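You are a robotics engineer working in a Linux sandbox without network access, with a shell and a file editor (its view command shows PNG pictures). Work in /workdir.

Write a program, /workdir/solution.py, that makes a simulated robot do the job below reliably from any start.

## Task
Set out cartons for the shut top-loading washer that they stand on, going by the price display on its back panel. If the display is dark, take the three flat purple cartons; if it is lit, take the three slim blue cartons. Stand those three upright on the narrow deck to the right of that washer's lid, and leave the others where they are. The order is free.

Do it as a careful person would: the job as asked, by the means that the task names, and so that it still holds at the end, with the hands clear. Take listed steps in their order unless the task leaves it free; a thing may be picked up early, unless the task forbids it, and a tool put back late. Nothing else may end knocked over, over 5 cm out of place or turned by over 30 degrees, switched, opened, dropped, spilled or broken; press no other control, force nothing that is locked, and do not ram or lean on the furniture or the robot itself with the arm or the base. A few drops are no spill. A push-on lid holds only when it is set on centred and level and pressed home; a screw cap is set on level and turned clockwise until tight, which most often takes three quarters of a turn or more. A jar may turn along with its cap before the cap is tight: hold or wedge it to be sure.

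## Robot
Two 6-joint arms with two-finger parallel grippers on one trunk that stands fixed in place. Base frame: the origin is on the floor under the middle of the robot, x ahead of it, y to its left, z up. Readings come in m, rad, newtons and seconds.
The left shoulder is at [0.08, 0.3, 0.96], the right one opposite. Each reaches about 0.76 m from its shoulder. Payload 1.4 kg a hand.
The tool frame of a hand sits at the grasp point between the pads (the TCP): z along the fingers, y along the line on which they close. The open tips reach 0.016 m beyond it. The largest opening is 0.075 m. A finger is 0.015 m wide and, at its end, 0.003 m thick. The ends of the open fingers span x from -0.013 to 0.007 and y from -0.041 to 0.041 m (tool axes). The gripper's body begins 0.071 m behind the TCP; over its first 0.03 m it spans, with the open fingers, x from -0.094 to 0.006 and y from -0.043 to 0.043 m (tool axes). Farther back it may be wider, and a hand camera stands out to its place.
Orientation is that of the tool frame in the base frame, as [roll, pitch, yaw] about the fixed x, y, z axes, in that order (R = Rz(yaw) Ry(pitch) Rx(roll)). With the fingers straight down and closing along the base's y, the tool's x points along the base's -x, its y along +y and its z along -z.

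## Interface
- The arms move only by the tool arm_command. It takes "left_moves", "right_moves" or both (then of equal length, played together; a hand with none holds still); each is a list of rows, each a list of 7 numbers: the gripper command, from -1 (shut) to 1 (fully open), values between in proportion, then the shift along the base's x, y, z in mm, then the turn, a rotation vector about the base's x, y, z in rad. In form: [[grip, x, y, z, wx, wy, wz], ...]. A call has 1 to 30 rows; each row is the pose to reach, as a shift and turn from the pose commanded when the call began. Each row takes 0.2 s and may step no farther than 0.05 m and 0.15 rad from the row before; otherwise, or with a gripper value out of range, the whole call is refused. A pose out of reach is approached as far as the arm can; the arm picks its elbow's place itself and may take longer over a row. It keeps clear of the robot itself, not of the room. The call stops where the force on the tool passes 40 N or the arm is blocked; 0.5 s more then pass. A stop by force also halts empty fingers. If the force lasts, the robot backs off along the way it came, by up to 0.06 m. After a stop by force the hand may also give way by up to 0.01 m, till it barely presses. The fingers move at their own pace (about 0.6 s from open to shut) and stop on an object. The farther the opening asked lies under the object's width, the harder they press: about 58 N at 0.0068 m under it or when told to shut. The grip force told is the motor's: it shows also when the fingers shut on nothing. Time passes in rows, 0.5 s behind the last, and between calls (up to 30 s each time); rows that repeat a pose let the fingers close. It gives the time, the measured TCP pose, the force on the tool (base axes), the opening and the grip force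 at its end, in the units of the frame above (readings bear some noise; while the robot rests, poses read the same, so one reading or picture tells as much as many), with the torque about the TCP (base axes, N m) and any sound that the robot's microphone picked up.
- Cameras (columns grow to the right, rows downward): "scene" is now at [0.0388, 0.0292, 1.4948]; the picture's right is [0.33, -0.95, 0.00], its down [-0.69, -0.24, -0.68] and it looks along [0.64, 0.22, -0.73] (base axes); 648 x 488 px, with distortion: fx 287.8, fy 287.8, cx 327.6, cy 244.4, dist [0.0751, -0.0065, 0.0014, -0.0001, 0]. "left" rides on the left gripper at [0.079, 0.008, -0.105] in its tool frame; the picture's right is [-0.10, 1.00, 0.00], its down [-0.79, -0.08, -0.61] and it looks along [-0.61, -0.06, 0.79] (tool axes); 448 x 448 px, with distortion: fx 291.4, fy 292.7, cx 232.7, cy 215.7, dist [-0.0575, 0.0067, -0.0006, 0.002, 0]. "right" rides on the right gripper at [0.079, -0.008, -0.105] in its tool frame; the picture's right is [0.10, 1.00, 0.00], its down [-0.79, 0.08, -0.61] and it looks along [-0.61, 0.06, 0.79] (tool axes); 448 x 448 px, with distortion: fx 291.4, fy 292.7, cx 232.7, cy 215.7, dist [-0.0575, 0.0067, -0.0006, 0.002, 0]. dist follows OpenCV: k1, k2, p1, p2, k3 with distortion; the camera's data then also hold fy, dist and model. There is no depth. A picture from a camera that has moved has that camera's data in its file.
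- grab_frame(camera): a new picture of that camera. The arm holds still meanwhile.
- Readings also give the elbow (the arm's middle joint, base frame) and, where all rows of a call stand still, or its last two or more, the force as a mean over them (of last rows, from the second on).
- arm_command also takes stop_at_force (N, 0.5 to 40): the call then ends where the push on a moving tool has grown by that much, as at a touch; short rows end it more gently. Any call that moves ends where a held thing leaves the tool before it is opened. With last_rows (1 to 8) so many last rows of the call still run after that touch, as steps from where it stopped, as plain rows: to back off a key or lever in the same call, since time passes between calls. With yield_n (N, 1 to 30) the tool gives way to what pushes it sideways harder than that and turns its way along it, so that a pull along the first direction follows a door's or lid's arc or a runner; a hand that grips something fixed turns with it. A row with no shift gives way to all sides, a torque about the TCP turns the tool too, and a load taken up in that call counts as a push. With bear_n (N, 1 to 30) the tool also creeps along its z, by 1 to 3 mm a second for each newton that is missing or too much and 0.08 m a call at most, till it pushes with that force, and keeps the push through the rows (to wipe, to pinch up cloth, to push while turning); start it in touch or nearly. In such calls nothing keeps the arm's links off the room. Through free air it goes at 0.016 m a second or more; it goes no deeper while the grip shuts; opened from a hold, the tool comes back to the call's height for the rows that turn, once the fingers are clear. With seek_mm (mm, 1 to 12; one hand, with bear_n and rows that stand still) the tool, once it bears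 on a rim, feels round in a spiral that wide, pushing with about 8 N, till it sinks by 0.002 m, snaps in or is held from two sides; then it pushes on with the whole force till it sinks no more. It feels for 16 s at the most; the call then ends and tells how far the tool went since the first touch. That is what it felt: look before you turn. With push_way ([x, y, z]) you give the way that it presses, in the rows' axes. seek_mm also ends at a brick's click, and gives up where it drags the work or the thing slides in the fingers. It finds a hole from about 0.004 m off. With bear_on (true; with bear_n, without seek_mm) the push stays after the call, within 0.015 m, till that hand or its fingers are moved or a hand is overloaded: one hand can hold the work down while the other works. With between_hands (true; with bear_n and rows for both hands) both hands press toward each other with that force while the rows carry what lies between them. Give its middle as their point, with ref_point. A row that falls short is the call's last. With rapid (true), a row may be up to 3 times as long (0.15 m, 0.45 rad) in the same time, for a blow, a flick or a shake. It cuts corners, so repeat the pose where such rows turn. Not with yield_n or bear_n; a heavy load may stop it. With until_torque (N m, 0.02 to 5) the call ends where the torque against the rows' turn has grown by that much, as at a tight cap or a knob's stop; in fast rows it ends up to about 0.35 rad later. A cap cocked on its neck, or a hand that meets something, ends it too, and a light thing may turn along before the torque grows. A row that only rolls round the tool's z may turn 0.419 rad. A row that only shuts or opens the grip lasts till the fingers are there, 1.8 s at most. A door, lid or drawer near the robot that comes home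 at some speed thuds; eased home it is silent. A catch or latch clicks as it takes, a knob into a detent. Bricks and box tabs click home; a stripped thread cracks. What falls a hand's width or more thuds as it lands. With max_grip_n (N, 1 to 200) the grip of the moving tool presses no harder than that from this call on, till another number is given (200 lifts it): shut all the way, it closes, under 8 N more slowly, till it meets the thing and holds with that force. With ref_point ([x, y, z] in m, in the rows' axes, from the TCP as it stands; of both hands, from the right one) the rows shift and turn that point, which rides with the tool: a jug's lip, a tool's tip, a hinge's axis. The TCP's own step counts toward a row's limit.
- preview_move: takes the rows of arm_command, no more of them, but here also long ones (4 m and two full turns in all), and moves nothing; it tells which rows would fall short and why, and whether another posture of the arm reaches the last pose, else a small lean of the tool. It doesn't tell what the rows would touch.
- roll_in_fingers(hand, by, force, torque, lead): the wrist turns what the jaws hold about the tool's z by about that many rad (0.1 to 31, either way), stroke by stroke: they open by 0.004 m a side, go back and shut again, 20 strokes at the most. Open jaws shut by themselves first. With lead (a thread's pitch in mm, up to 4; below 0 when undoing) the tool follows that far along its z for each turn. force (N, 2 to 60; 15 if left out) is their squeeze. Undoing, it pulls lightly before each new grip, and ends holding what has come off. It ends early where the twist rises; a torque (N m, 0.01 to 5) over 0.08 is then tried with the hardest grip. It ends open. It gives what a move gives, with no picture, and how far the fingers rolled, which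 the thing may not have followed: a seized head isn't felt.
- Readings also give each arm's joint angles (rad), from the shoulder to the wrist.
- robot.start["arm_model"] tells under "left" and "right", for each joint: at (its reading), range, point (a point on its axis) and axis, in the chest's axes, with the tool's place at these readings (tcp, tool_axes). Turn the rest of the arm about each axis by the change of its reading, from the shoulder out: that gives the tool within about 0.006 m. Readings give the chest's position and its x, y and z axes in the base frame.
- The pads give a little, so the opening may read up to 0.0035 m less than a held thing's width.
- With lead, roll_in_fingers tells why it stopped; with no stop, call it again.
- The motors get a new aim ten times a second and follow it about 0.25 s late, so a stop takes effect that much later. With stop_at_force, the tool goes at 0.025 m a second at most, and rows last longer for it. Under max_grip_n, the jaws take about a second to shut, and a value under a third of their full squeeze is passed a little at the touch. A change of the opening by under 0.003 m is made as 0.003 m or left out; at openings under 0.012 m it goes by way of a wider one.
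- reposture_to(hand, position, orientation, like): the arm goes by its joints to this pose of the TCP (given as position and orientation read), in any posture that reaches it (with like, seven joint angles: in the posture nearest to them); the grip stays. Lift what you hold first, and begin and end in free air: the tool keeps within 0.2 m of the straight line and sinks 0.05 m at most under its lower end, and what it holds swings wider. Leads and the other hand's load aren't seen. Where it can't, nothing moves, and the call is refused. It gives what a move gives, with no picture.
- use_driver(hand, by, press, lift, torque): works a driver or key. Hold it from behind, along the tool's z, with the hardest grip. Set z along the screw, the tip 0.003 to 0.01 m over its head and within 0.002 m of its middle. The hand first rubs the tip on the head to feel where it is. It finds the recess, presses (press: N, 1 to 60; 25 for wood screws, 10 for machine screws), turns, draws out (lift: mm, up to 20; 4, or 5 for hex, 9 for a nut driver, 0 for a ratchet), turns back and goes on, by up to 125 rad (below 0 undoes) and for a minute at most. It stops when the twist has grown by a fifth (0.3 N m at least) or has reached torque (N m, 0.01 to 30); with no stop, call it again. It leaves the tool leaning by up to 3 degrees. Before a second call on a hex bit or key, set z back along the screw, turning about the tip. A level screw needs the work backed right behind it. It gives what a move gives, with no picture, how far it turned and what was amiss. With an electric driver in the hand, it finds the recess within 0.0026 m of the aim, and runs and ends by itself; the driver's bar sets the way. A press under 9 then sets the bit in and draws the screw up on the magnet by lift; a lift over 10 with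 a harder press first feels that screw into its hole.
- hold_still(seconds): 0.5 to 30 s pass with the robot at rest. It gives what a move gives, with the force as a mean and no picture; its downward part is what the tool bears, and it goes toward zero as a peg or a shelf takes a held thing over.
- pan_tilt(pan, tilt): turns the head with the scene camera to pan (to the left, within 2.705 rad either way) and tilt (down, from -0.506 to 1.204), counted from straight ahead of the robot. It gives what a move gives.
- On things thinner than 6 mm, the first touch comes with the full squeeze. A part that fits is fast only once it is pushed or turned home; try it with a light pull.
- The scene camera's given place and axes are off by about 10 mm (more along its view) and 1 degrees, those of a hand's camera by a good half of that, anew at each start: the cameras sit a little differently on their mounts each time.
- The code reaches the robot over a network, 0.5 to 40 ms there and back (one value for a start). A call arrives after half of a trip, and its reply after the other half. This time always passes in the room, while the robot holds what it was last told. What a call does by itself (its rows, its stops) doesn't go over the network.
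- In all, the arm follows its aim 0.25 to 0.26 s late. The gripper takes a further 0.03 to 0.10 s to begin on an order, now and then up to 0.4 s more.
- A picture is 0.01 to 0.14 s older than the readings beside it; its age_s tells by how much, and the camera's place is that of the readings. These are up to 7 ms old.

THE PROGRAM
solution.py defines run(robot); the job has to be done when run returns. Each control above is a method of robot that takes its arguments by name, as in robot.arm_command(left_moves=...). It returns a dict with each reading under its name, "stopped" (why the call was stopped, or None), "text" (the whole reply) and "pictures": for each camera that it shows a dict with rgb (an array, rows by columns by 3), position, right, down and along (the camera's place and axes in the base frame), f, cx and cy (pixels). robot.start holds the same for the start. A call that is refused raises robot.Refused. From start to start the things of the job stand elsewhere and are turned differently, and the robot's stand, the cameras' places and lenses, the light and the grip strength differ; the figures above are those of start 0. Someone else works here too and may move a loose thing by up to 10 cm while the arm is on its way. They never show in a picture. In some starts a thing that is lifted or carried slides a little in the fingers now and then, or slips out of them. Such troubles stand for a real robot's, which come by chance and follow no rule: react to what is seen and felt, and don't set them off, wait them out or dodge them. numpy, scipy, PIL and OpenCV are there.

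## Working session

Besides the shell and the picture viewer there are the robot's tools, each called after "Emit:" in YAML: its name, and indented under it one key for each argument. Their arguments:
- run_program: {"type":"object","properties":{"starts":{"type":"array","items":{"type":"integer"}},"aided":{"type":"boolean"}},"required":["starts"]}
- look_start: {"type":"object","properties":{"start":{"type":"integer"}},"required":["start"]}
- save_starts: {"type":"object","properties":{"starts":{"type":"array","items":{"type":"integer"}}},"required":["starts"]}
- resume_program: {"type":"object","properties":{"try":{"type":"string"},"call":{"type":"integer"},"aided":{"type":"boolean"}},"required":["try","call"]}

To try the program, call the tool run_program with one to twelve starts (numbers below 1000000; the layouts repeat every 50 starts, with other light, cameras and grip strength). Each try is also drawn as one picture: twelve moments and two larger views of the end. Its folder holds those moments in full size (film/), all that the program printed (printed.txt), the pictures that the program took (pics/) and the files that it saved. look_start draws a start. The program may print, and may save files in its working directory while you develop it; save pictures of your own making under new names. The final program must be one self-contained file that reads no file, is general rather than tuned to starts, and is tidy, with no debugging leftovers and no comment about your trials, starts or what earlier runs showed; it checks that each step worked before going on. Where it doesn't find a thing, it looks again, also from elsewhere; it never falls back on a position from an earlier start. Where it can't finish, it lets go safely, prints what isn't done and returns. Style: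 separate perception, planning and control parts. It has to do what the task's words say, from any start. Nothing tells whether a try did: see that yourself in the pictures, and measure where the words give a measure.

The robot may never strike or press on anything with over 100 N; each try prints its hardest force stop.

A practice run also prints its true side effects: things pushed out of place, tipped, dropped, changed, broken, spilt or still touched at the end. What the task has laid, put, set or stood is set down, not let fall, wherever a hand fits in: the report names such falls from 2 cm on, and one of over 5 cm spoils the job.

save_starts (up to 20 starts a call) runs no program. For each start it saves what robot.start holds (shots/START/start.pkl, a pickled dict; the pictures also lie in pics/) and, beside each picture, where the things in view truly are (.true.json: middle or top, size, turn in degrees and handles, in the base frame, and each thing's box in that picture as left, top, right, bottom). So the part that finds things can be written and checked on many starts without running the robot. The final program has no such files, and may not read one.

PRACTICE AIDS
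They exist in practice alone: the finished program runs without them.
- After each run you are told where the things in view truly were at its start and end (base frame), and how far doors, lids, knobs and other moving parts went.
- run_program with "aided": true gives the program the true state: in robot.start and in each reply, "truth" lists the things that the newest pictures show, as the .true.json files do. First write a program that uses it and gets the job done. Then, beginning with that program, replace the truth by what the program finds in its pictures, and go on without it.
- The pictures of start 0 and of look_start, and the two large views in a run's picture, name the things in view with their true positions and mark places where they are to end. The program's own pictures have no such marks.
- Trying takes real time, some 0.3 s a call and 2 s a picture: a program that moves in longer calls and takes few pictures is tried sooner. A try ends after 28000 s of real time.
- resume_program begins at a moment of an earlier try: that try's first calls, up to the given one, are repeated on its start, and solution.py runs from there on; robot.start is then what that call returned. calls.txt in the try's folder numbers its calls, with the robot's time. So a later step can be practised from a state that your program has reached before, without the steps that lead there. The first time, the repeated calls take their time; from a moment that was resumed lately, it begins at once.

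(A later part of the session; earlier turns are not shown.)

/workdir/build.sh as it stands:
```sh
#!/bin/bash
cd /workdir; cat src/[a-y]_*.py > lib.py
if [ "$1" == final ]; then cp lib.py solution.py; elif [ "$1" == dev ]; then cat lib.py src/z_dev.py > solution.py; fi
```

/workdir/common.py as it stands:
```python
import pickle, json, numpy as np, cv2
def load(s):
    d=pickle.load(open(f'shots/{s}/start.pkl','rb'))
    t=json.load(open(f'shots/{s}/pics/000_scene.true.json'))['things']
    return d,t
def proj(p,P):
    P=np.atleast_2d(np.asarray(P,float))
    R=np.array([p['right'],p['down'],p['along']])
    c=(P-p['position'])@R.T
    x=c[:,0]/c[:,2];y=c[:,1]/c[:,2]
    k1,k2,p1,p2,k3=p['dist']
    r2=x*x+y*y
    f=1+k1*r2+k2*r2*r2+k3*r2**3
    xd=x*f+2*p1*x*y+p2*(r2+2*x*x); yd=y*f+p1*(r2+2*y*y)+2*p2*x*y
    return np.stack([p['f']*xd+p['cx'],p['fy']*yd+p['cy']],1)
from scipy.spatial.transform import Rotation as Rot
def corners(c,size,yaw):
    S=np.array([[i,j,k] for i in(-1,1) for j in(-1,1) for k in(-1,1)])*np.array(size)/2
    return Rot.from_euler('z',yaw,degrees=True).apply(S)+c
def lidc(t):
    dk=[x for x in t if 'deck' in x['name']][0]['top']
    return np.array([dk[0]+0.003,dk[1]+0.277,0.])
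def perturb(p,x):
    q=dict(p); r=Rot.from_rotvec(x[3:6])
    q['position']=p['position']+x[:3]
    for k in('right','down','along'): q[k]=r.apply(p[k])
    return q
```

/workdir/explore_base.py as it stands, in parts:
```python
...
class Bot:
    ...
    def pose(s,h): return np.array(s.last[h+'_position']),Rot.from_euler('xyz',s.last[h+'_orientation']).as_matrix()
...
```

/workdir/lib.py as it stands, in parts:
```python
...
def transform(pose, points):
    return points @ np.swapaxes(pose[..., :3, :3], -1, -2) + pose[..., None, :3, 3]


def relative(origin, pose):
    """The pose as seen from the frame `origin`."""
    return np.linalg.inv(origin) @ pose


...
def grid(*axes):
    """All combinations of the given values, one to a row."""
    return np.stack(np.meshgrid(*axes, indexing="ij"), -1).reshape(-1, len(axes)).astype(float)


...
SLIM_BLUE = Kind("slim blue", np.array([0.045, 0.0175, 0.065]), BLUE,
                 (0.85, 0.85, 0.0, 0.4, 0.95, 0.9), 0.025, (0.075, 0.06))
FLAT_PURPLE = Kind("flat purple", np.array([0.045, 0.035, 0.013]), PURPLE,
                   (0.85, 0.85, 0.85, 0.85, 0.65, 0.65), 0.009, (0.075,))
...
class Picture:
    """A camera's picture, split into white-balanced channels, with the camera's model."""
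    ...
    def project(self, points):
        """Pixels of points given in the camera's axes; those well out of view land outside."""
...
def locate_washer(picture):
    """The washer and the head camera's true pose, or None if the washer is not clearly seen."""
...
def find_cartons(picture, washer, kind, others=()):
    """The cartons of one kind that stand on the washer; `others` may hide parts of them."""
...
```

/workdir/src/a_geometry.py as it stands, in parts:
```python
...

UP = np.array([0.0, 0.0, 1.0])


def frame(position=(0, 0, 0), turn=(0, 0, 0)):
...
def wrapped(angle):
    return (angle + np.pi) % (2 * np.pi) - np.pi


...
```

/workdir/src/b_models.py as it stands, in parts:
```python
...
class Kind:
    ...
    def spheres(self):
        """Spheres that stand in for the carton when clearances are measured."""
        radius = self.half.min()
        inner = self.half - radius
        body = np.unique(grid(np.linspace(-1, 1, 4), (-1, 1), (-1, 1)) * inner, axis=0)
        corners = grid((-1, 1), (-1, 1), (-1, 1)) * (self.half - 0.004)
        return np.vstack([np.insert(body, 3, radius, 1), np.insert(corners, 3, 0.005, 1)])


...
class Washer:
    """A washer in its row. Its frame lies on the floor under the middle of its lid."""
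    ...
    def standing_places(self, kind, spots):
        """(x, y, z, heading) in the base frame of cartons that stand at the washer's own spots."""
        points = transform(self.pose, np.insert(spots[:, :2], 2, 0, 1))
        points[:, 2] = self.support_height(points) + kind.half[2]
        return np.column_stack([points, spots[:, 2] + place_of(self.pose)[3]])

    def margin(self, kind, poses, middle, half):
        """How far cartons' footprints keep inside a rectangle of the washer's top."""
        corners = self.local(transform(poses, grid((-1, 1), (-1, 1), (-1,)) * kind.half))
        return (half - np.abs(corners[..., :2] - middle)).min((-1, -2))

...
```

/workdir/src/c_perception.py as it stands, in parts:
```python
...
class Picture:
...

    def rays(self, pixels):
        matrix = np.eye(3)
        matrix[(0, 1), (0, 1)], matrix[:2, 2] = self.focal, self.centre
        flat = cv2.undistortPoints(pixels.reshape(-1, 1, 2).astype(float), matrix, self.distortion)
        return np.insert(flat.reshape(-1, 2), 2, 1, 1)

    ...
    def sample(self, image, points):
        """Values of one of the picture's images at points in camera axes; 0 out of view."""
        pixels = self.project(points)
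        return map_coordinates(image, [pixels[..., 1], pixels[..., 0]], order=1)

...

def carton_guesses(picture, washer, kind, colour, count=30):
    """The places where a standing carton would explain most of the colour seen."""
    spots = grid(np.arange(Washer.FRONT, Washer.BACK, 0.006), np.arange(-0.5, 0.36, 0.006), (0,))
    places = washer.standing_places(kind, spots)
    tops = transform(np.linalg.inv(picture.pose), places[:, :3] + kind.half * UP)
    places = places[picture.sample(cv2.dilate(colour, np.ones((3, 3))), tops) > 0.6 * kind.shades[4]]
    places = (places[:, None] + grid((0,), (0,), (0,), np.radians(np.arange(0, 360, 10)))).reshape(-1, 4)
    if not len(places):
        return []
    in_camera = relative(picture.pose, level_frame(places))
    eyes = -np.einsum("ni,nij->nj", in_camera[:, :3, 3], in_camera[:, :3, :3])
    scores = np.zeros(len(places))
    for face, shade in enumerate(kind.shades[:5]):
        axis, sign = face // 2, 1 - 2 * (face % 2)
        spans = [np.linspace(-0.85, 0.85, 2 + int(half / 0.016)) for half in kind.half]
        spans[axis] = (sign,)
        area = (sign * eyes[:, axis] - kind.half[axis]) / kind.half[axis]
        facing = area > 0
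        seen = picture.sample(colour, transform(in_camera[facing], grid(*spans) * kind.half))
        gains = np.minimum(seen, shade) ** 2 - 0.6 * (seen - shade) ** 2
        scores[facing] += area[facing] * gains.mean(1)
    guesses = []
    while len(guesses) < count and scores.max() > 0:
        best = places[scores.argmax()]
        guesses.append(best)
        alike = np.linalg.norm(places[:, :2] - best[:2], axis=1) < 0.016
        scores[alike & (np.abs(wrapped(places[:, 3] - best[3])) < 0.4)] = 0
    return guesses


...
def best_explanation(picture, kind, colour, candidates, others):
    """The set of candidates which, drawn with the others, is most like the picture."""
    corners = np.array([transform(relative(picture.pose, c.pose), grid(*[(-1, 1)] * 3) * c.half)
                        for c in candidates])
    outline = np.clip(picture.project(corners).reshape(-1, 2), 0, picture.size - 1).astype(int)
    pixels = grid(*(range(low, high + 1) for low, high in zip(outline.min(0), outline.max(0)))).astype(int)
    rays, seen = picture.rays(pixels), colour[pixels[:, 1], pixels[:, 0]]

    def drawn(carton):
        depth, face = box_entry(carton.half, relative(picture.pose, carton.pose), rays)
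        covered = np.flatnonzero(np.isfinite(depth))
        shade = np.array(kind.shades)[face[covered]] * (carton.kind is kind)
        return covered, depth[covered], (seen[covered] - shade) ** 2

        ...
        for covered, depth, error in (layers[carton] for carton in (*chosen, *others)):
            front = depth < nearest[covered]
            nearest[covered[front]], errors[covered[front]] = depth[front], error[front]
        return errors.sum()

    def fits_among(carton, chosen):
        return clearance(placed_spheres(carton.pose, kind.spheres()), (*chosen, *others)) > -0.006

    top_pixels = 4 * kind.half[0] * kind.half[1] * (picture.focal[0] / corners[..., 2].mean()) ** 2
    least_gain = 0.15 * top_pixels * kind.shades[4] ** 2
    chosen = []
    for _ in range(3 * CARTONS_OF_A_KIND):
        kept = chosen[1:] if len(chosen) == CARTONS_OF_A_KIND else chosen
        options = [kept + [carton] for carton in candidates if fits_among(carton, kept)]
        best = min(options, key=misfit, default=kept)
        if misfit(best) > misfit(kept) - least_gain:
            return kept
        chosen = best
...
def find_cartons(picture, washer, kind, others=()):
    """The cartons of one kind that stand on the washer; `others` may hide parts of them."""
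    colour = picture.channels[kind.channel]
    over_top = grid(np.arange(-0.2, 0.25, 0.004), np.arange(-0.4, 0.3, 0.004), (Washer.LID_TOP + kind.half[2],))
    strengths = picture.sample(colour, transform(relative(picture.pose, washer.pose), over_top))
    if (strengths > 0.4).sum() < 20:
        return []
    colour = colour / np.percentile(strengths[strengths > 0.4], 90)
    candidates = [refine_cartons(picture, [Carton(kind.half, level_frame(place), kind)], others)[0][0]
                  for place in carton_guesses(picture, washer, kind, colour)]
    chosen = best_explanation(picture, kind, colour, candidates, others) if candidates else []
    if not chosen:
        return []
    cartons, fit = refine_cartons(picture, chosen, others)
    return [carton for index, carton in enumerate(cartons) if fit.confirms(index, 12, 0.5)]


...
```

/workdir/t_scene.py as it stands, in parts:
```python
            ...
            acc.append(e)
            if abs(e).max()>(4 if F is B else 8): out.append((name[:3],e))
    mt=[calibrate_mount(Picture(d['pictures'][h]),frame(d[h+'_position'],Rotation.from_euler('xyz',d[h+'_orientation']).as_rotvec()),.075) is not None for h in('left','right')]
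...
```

```bash
cd /workdir && cat explore_base.py solution.py | head -150; export OMP_NUM_THREADS=1; ./build.sh; python t_scene.py 5 15 16 27 49
```

```text
import numpy as np
from scipy.spatial.transform import Rotation as Rot
L1=0.264; L2=np.hypot(0.245,0.06); A2=np.arctan2(0.06,0.245); L3=0.074; L4=0.1666; OFF=0.044
LO=np.array([-2.583,-1.536,0.035,-1.536,0.035,-2.059]); HI=np.array([3.019,2.059,3.054,1.536,3.107,2.059])
def ik(hand,p,R):
    sg=1 if hand=='left' else -1
    x,y,z=R[...,0],R[...,1],R[...,2]
    W=p-L4*z-OFF*x-np.array([0.06,0.3*sg,0.96])
    psi=np.arctan2(W[...,1],W[...,0])
    er=np.stack([np.cos(psi),np.sin(psi),0*psi],-1); en=np.stack([-np.sin(psi),np.cos(psi),0*psi],-1)
    zr=(z*er).sum(-1); zn=(z*en).sum(-1)
    th=np.arctan2(zr,z[...,2]); th=np.where(th<-1,th+2*np.pi,th)
    r=np.hypot(W[...,0],W[...,1])-0.02-L3*np.sin(th); h=W[...,2]-L3*np.cos(th)
    D=np.hypot(r,h)
    c=np.clip((D*D-L1*L1-L2*L2)/(2*L1*L2),-1,1); e=np.arccos(c)
    q2=np.arctan2(r,h)-np.arctan2(L2*np.sin(e),L1+L2*np.cos(e))
    q4=e+A2; q5=th-q2-q4
    yaw=np.arcsin(np.clip(zn,-1,1))
    x0=er*np.cos(th)[...,None]+np.array([0,0,-1.])*np.sin(th)[...,None]
    y0=np.cross(z,x0)
    roll=np.arctan2((x*y0).sum(-1),(x*x0).sum(-1))
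    q=np.stack([-sg*psi,q2,q4,q5,np.pi/2+sg*yaw,-sg*roll],-1)
    return q,D
def fk(hand,q):
    sg=1 if hand=='left' else -1
    psi=-sg*q[0]; er=np.array([np.cos(psi),np.sin(psi),0]); en=np.array([-np.sin(psi),np.cos(psi),0]); ez=np.array([0,0,1.])
    d=lambda a: er*np.sin(a)+ez*np.cos(a)
    th=q[1]+q[2]+q[3]
    W=np.array([0.06,0.3*sg,0.96])+0.02*er+L1*d(q[1])+L2*d(q[1]+q[2]-A2)+L3*d(th)
    yaw=sg*(q[4]-np.pi/2); z=d(th)*np.cos(yaw)+en*np.sin(yaw)
    x0=d(th+np.pi/2); y0=np.cross(z,x0); r=-sg*q[5]
    x=x0*np.cos(r)+y0*np.sin(r)
    return W+L4*z+OFF*x, np.stack([x,np.cross(z,x),z],1)
def frame(az,el,roll=0.):
    az,el,roll=np.radians([az,el,roll])
    z=np.array([np.cos(az)*np.cos(el),np.sin(az)*np.cos(el),-np.sin(el)])
    y=np.array([-np.sin(az),np.cos(az),0])
    return np.stack([np.cross(y,z),y,z],-1)@Rot.from_euler('z',roll).as_matrix()
import pickle, time
LOG=[]
class Bot:
    def __init__(s,robot):
        s.r=robot; s.last=robot.start; s.grip={'left':1.,'right':1.}; LOG.append(('start',robot.start))
    def rec(s,tag,rep):
        LOG.append((tag,rep))
        if 'left_position' in rep: s.last=rep
        return rep
    def pose(s,h): return np.array(s.last[h+'_position']),Rot.from_euler('xyz',s.last[h+'_orientation']).as_matrix()
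    def go(s,h,p,R,tag='go',joint=True,step=0.03,hold=1,**kw):
        p0,R0=s.pose(h); p=np.array(p,float)
        q0,_=ik(h,p0,R0); q1,D=ik(h,p,R)
        assert D<0.516 and (q1>LO).all() and (q1<HI).all(),(tag,q1,D)
        n=int(max(np.linalg.norm(p-p0)/step,Rot.from_matrix(R@R0.T).magnitude()/0.10,np.abs(q1-q0).max()/0.12 if joint else 0))+1
        rows=[]
        for t in np.linspace(0,1,n+1)[1:]:
            if joint: pp,RR=fk(h,q0+t*(q1-q0))
            else: pp,RR=p0+t*(p-p0),Rot.from_rotvec(t*Rot.from_matrix(R@R0.T).as_rotvec()).as_matrix()@R0
            rows.append([s.grip[h],*(1000*(pp-p0)),*Rot.from_matrix(RR@R0.T).as_rotvec()])
        rows+= [rows[-1]]*hold
        rep=s.rec(tag,s.r.arm_command(**{h+'_moves':[[float(v) for v in r] for r in rows]},**kw))
        p1,R1=s.pose(h)
        print(tag,h,'n',n,'t',rep['t'],'stop',rep['stopped'],'err mm',(1000*(p1-p)).round(1),'deg',np.degrees(Rot.from_matrix(R1@R.T).as_rotvec()).round(1),'F',rep[h+'_force'],'D',round(float(D),3),list(rep.get('pictures',{})))
        return rep
    def jaw(s,h,g,n=3,**kw):
        s.grip[h]=g
        rep=s.rec('jaw',s.r.arm_command(**{h+'_moves':[[g,0,0,0,0,0,0]]*n},**kw))
        print('jaw',h,g,rep[h+'_gripper_width'],rep[h+'_gripper_force'],rep['t']); return rep
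    def shot(s,c,tag='shot'): return s.rec(tag,s.r.grab_frame(camera=c))
def save(): pickle.dump(LOG,open('log.pkl','wb'))
import numpy as np
from scipy.spatial.transform import Rotation as Rot
L1=0.264; L2=np.hypot(0.245,0.06); A2=np.arctan2(0.06,0.245); L3=0.074; L4=0.1666; OFF=0.044
LO=np.array([-2.583,-1.536,0.035,-1.536,0.035,-2.059]); HI=np.array([3.019,2.059,3.054,1.536,3.107,2.059])
def ik(hand,p,R):
    sg=1 if hand=='left' else -1
    x,y,z=R[...,0],R[...,1],R[...,2]
    W=p-L4*z-OFF*x-np.array([0.06,0.3*sg,0.96])
    psi=np.arctan2(W[...,1],W[...,0])
    er=np.stack([np.cos(psi),np.sin(psi),0*psi],-1); en=np.stack([-np.sin(psi),np.cos(psi),0*psi],-1)
    zr=(z*er).sum(-1); zn=(z*en).sum(-1)
    th=np.arctan2(zr,z[...,2]); th=np.where(th<-1,th+2*np.pi,th)
    r=np.hypot(W[...,0],W[...,1])-0.02-L3*np.sin(th); h=W[...,2]-L3*np.cos(th)
    D=np.hypot(r,h)
    c=np.clip((D*D-L1*L1-L2*L2)/(2*L1*L2),-1,1); e=np.arccos(c)
    q2=np.arctan2(r,h)-np.arctan2(L2*np.sin(e),L1+L2*np.cos(e))
    q4=e+A2; q5=th-q2-q4
    yaw=np.arcsin(np.clip(zn,-1,1))
    x0=er*np.cos(th)[...,None]+np.array([0,0,-1.])*np.sin(th)[...,None]
    y0=np.cross(z,x0)
    roll=np.arctan2((x*y0).sum(-1),(x*x0).sum(-1))
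    q=np.stack([-sg*psi,q2,q4,q5,np.pi/2+sg*yaw,-sg*roll],-1)
    return q,D
def fk(hand,q):
    sg=1 if hand=='left' else -1
    psi=-sg*q[0]; er=np.array([np.cos(psi),np.sin(psi),0]); en=np.array([-np.sin(psi),np.cos(psi),0]); ez=np.array([0,0,1.])
    d=lambda a: er*np.sin(a)+ez*np.cos(a)
    th=q[1]+q[2]+q[3]
    W=np.array([0.06,0.3*sg,0.96])+0.02*er+L1*d(q[1])+L2*d(q[1]+q[2]-A2)+L3*d(th)
    yaw=sg*(q[4]-np.pi/2); z=d(th)*np.cos(yaw)+en*np.sin(yaw)
    x0=d(th+np.pi/2); y0=np.cross(z,x0); r=-sg*q[5]
    x=x0*np.cos(r)+y0*np.sin(r)
    return W+L4*z+OFF*x, np.stack([x,np.cross(z,x),z],1)
def frame(az,el,roll=0.):
    az,el,roll=np.radians([az,el,roll])
    z=np.array([np.cos(az)*np.cos(el),np.sin(az)*np.cos(el),-np.sin(el)])
    y=np.array([-np.sin(az),np.cos(az),0])
    return np.stack([np.cross(y,z),y,z],-1)@Rot.from_euler('z',roll).as_matrix()
import pickle, time
LOG=[]
class Bot:
    def __init__(s,robot):
        s.r=robot; s.last=robot.start; s.grip={'left':1.,'right':1.}; LOG.append(('start',robot.start))
    def rec(s,tag,rep):
        LOG.append((tag,rep))
        if 'left_position' in rep: s.last=rep
        return rep
    def pose(s,h): return np.array(s.last[h+'_position']),Rot.from_euler('xyz',s.last[h+'_orientation']).as_matrix()
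    def go(s,h,p,R,tag='go',joint=True,step=0.03,hold=1,**kw):
        p0,R0=s.pose(h); p=np.array(p,float)
        q0,_=ik(h,p0,R0); q1,D=ik(h,p,R)
        assert D<0.516 and (q1>LO).all() and (q1<HI).all(),(tag,q1,D)
        n=int(max(np.linalg.norm(p-p0)/step,Rot.from_matrix(R@R0.T).magnitude()/0.10,np.abs(q1-q0).max()/0.12 if joint else 0))+1
        rows=[]
        for t in np.linspace(0,1,n+1)[1:]:
            if joint: pp,RR=fk(h,q0+t*(q1-q0))
            else: pp,RR=p0+t*(p-p0),Rot.from_rotvec(t*Rot.from_matrix(R@R0.T).as_rotvec()).as_matrix()@R0
            rows.append([s.grip[h],*(1000*(pp-p0)),*Rot.from_matrix(RR@R0.T).as_rotvec()])
        rows+= [rows[-1]]*hold
        rep=s.rec(tag,s.r.arm_command(**{h+'_moves':[[float(v) for v in r] for r in rows]},**kw))
        p1,R1=s.pose(h)
        print(tag,h,'n',n,'t',rep['t'],'stop',rep['stopped'],'err mm',(1000*(p1-p)).round(1),'deg',np.degrees(Rot.from_matrix(R1@R.T).as_rotvec()).round(1),'F',rep[h+'_force'],'D',round(float(D),3),list(rep.get('pictures',{})))
        return rep
    def jaw(s,h,g,n=3,**kw):
        s.grip[h]=g
        rep=s.rec('jaw',s.r.arm_command(**{h+'_moves':[[g,0,0,0,0,0,0]]*n},**kw))
        print('jaw',h,g,rep[h+'_gripper_width'],rep[h+'_gripper_force'],rep['t']); return rep
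    def shot(s,c,tag='shot'): return s.rec(tag,s.r.grab_frame(camera=c))
def save(): pickle.dump(LOG,open('log.pkl','wb'))
def run(robot):
    b=Bot(robot); h='left'
    def rel(d,n=1,hold=1,**kw):
        p0,R0=b.pose(h)
        rows=[[b.grip[h],*[float(v)*(i+1)/n for v in d],0,0,0] for i in range(n)]; rows+=[rows[-1]]*hold
        rep=b.rec('rel',robot.arm_command(left_moves=rows,**kw)); p1,R1=b.pose(h)
        print('rel',d,'got',(1000*(p1-p0)).round(1),np.degrees(Rot.from_matrix(R1@R0.T).as_rotvec()).round(1),rep['stopped'],rep['left_force'],rep['left_gripper_width'],rep['left_gripper_force'],rep['t'])
        return rep
    def truth(tag):
        rep=b.shot('scene',tag); b.shot('left',tag)
        print(tag,[(t['centre'],t['yaw'],t['tilt']) for t in rep['truth']['things' ] if 'dye' in t['name']] if isinstance(rep['truth'],dict) else [(t['centre'],t['yaw'],t['tilt']) for t in rep['truth'] if 'dye' in t['name']])
    try:
5 [3.8 6.7] -0.0 True 2 1 [] [True, True] [0.3 0.3 0.4]
15 [-5.5  8. ] 0.0 True 2 2 [('dye', array([  1.9,  -0.8, 179.7]))] [True, True] [0.3 0.3 0.5]
16 [ 2.1 -8.2] -0.0 True 2 2 [] [True, True] [0.3 0.4 0.5]
27 [-11.5   0.6] 0.0 True 2 2 [] [True, True] [0.3 0.3 0.5]
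49 [  -3.9 -318. ] 0.0 True 1 2 [('dye', array([-46.6,  24.8, 179.8]))] [True, True] [0.2 0.3 0.4]
[ 1.5 -0.  -0.1] [1.9 0.7 1.6] [2.4 2.  1.3]
```

View /workdir/shots/5/pics/000_scene.png

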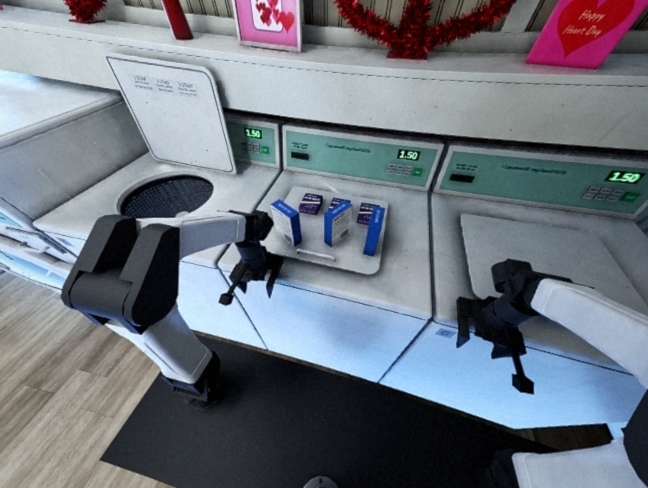

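```bash
cd /workdir && cat > dbg.py <<'EOF'
from lib import *
import lib, common, sys
np.set_printoptions(suppress=True,linewidth=200,precision=3)
def draw(img,P,c,col,sc,o):
    C=transform(relative(P.pose,c.pose),grid(*[(-1,1)]*3)*c.half); px=((P.project(C)+0.5-o)*sc-0.5)
    for i in range(8):
        for j in range(i):
            if bin(i^j).count('1')==1: cv2.line(img,tuple(np.rint(px[i]*16).astype(int)),tuple(np.rint(px[j]*16).astype(int)),col,1,cv2.LINE_AA,4)
if __name__=='__main__':
  tiles=[]
  for s in map(int,sys.argv[1:]):
    d,t=common.load(s); P=Picture(d['pictures']['scene']); W,P.pose=locate_washer(P)
    orig=lib.refine_cartons; last={}
    def spy(p,c,o=()):
        r=orig(p,c,o); last['r']=r; return r
    lib.refine_cartons=spy
    B=lib.find_cartons(P,W,SLIM_BLUE); cs,fit=last['r']; print(s,'blue',fit.visible,fit.matched)
    Q=lib.find_cartons(P,W,FLAT_PURPLE,cs); qs,fit=last['r']; print(s,'purple',fit.visible,fit.matched)
    lib.refine_cartons=orig
    c=P.project(transform(np.linalg.inv(P.pose),W.pose[None,:3,3]+[0,0,.95]))[0]; o=np.rint(c-[75,55]).astype(int); sc=4
    crop=lambda im: cv2.resize(im[o[1]:o[1]+110,o[0]:o[0]+150],None,fx=sc,fy=sc,interpolation=cv2.INTER_CUBIC)
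    img=crop(np.ascontiguousarray(d['pictures']['scene']['rgb'][...,::-1]))
    ch=crop(np.clip(np.dstack([P.channels[0],0*P.channels[0],P.channels[1]])*255,0,255).astype(np.uint8))
    for c in cs: draw(ch,P,c,(0,255,255),sc,o)
    for c in qs: draw(ch,P,c,(0,255,0),sc,o)
    tiles.append(np.hstack([img,ch]))
  cv2.imwrite('w/dbg.png',np.vstack(tiles))
EOF
export OMP_NUM_THREADS=1; python dbg.py 5 15 16 27
```

```text
5 blue [82 82] [82 81]
5 purple [60 82 82] [45 82 81]
15 blue [118  82] [118  81]
15 purple [ 60  41 118  82] [ 51  29 118  81]
16 blue [118 118 118] [55 62 61]
16 purple [ 51  46 118 118 118] [40 30 55 62 61]
27 blue [118  46] [116  46]
27 purple [ 60  60 118  47] [ 44  50 116  47]
```

View /workdir/w/dbg.png

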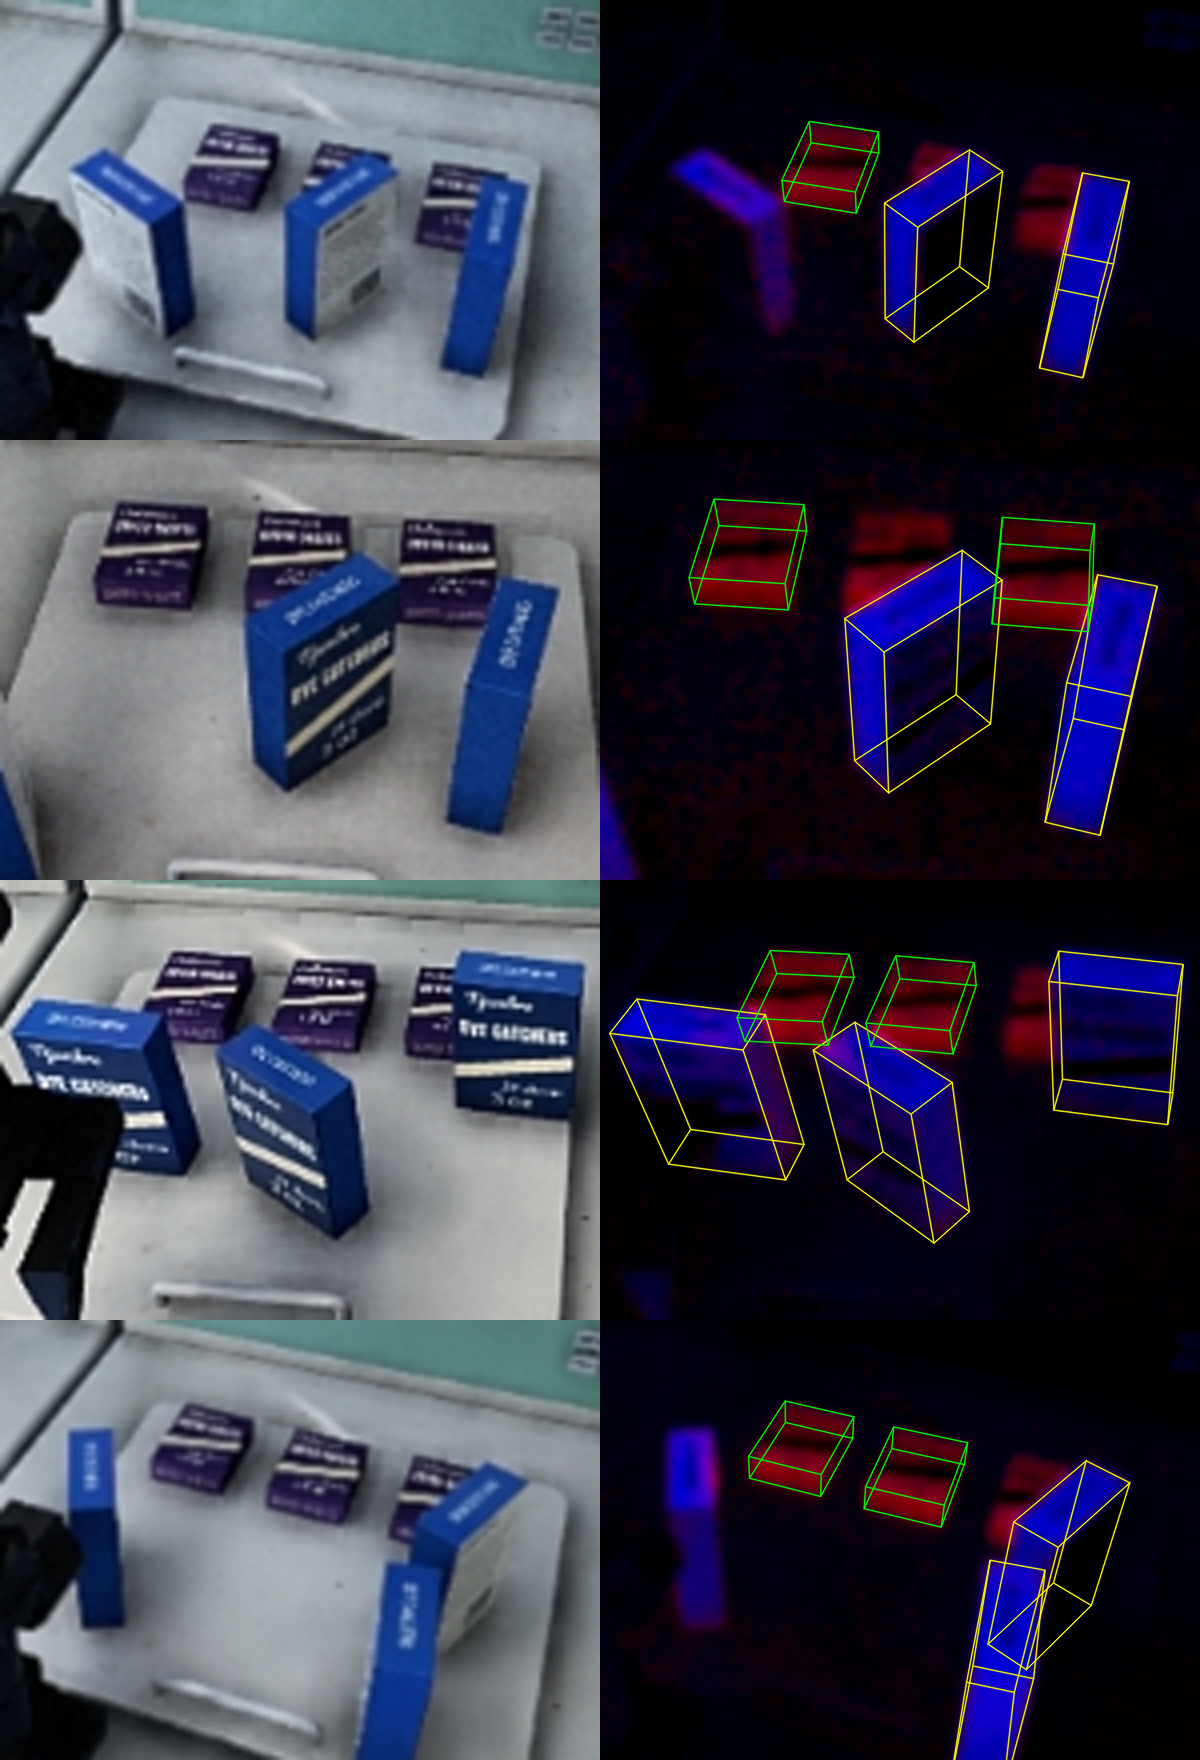

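```bash
cd /workdir && python - <<'EOF'
import re
s=open('src/c_perception.py').read()
s=s.replace('''def carton_guesses(picture, washer, kind, colour, count=30):
    """The places where a standing carton would explain most of the colour seen."""
    spots = grid(np.arange(Washer.FRONT, Washer.BACK, 0.006), np.arange(-0.5, 0.36, 0.006), (0,))
    places = washer.standing_places(kind, spots)
    tops = transform(np.linalg.inv(picture.pose), places[:, :3] + kind.half * UP)
    places = places[picture.sample(cv2.dilate(colour, np.ones((3, 3))), tops) > 0.6 * kind.shades[4]]
''','''def carton_guesses(picture, washer, kind, colour, others, count=36):
    """The places where a standing carton would explain most of the colour seen."""
    spots = grid(np.arange(Washer.FRONT, Washer.BACK, 0.006), np.arange(-0.5, 0.36, 0.006), (0,))
    places = washer.standing_places(kind, spots)
    tops = transform(np.linalg.inv(picture.pose), places[:, :3] + kind.half * UP)
    reach = int(1.5 * kind.half[1] * picture.focal[0] / tops[:, 2].mean()) | 1
    places = places[picture.sample(cv2.dilate(colour, np.ones((reach, reach))), tops) > 0.6 * kind.shades[4]]
    colour = colour.copy()
    for other in others:
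        cv2.fillConvexPoly(colour, cv2.convexHull(np.rint(picture.corners(other)).astype(np.int32)), np.nan)
''')
s=s.replace('''        gains = np.minimum(seen, shade) ** 2 - 0.6 * (seen - shade) ** 2
''','''        gains = np.nan_to_num(np.minimum(seen, shade) ** 2 - 0.6 * (seen - shade) ** 2)
''')
s=s.replace('''        alike = np.linalg.norm(places[:, :2] - best[:2], axis=1) < 0.016
        scores[alike & (np.abs(wrapped(places[:, 3] - best[3])) < 0.4)] = 0
''','''        apart = np.linalg.norm(places[:, :2] - best[:2], axis=1)
        scores[(apart < 0.016) & (np.abs(wrapped(places[:, 3] - best[3])) < 0.4)] = 0
        scores[apart < 0.05] *= 0.75
''')
s=s.replace('''    corners = np.array([transform(relative(picture.pose, c.pose), grid(*[(-1, 1)] * 3) * c.half)
                        for c in candidates])
    outline = np.clip(picture.project(corners).reshape(-1, 2), 0, picture.size - 1).astype(int)
''','''    outline = np.clip(np.vstack([picture.corners(c) for c in candidates]), 0, picture.size - 1).astype(int)
''')
s=s.replace('''    top_pixels = 4 * kind.half[0] * kind.half[1] * (picture.focal[0] / corners[..., 2].mean()) ** 2
''','''    depth = relative(picture.pose, candidates[0].pose)[2, 3]
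    top_pixels = 4 * kind.half[0] * kind.half[1] * (picture.focal[0] / depth) ** 2
''')
s=s.replace("carton_guesses(picture, washer, kind, colour)]","carton_guesses(picture, washer, kind, colour, others)]")
s=s.replace('''    def rays(self, pixels):''','''    def corners(self, box):
        return self.project(transform(relative(self.pose, box.pose), CORNERS * box.half))

    def rays(self, pixels):''')
open('src/c_perception.py','w').write(s)
s=open('src/a_geometry.py').read()
s=s.replace('''UP = np.array([0.0, 0.0, 1.0])
''','''UP = np.array([0.0, 0.0, 1.0])
CORNERS = np.array(list(itertools.product((-1.0, 1.0), repeat=3)))
''')
open('src/a_geometry.py','w').write(s)
s=open('src/b_models.py').read()
s=s.replace("corners = grid((-1, 1), (-1, 1), (-1, 1)) * (self.half - 0.004)","corners = CORNERS * (self.half - 0.004)")
s=s.replace("transform(poses, grid((-1, 1), (-1, 1), (-1,)) * kind.half)","transform(poses, CORNERS * kind.half)")
open('src/b_models.py','w').write(s)
EOF
sed -i 's/if abs(e).max()>(4 if F is B else 8)/e[2]=(e[2]+90)%180-90\n            if abs(e).max()>(5 if F is B else 12)/' t_scene.py
export OMP_NUM_THREADS=1; ./build.sh; python t_scene.py
```

```text
1 [15.1  5.3] 0.0 True 2 3 [] [True, True] [0.3 0.4 0.9]
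2 [-3.6  3.4] 0.0 True 2 3 [('dye', array([5.1, 0.7, 0.1]))] [True, True] [0.3 0.4 0.9]
4 [2.9 1.3] -0.0 True 3 2 [] [True, True] [0.3 0.5 0.8]
5 [3.8 6.7] -0.0 True 3 2 [] [True, True] [0.2 0.5 0.8]
7 [-13.5   0.4] -0.0 True 3 1 [] [True, True] [0.3 0.5 0.9]
8 [-1.3 -2.5] 0.0 True 3 2 [] [True, True] [0.3 0.5 0.9]
9 [16.4  1.8] -0.0 True 2 2 [] [True, True] [0.2 0.5 0.8]
10 [8.2 3.5] 0.0 True 2 3 [] [True, True] [0.3 0.4 0.9]
11 [-7.6 -0.7] -0.0 True 3 2 [('dye', array([13.2,  7.9, -0.6]))] [True, True] [0.3 0.6 1. ]
12 [18.   8.2] -0.0 True 3 1 [('dye', array([-0.1, -0.5,  5.8]))] [True, True] [0.3 0.6 0.8]
13 [-12.9   0.7] 0.0 True 3 2 [] [True, True] [0.3 0.6 1.1]
14 [-2.5  0.1] -0.0 True 3 1 [] [True, True] [0.3 0.6 0.9]
16 [ 2.1 -8.2] -0.0 True 2 3 [] [True, True] [0.3 0.6 1. ]
17 [11.2  2.1] 0.0 True 2 3 [('dry', array([ -7.6,  -8.9, -87. ]))] [True, True] [0.3 0.4 0.9]
19 [-5.4 10.5] -0.0 True 3 2 [] [True, True] [0.3 0.6 1. ]
21 [14.7 12.3] -0.0 True 1 1 [] [True, True] [0.3 0.4 0.7]
23 [3.7 9.3] -0.0 True 3 0 [] [True, True] [0.4 0.7 0.9]
24 [-4.1  3.8] 0.0 True 3 2 [] [True, True] [0.3 0.6 1. ]
25 [ 4.5 13.6] 0.0 True 3 3 [('dye', array([2. , 2. , 5.2]))] [True, True] [0.3 0.6 1.1]
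26 [ 1.7 -3.3] 0.0 True 3 1 [] [True, True] [0.4 0.6 1. ]
29 [13.1  4.4] -0.0 True 3 0 [] [True, True] [0.3 0.6 0. ]
31 [-9.8  0.8] -0.0 True 2 2 [] [True, True] [0.2 0.5 0.7]
33 [1.5 2.8] 0.0 True 3 2 [] [True, True] [0.3 0.6 0.9]
34 [-6.1  2.2] -0.0 True 3 2 [] [True, True] [0.3 0.5 0.9]
36 [-2.9 10.5] 0.0 True 2 1 [] [True, True] [0.3 0.5 0.8]
38 [-13.2   8.6] -0.0 True 3 2 [] [True, True] [0.3 0.5 0.7]
40 [-12.5   4.2] 0.0 True 3 2 [] [True, True] [0.3 0.6 1. ]
41 [-1.3  4.3] -0.0 True 3 2 [] [True, True] [0.3 0.6 1. ]
42 [-0.6  4.8] 0.0 True 2 0 [] [True, True] [0.3 0.6 0. ]
43 [-4.1  4.8] 0.0 True 3 2 [] [True, True] [0.3 0.6 1. ]
44 [-2.1  1.9] -0.0 True 3 2 [] [True, True] [0.3 0.6 1.1]
45 [-0.3  6.2] 0.0 True 2 2 [] [True, True] [0.3 0.6 0.9]
46 [10.4  3.8] 0.0 True 2 1 [] [True, True] [0.3 0.5 0.7]
47 [-15.6   1.9] 0.0 True 2 1 [] [True, True] [0.3 0.6 0.7]
49 [  -3.9 -318. ] 0.0 True 1 2 [('dye', array([-46.6,  24.8,  -0.2]))] [True, True] [0.3 0.5 0.7]
50 [20.   4.7] -0.0 True 3 2 [] [True, True] [0.4 0.6 1.2]
51 [-14.1   3.9] 0.0 True 2 2 [] [True, True] [0.3 0.5 1. ]
52 [-11.8  -7.3] -0.0 True 2 3 [] [True, True] [0.3 0.5 1. ]
54 [14.2  8.6] -0.0 True 3 2 [] [True, True] [0.3 0.6 1.1]
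55 [10.3  5.5] 0.0 True 3 2 [] [True, True] [0.3 0.6 0.9]
56 [16.4  9.9] 0.0 True 2 3 [] [True, True] [0.3 0.6 1.1]
57 [5.3 3.8] 0.0 True 2 2 [] [True, True] [0.3 0.6 1. ]
58 [-4.1 -1.5] -0.0 True 3 2 [] [True, True] [0.3 0.6 1.1]
59 [0.5 5.1] 0.0 True 2 2 [] [True, True] [0.3 0.6 1. ]
[ 0.9 -0.2  0.1] [1.  0.7 0.7] [1.1 1.4 1.1]
```

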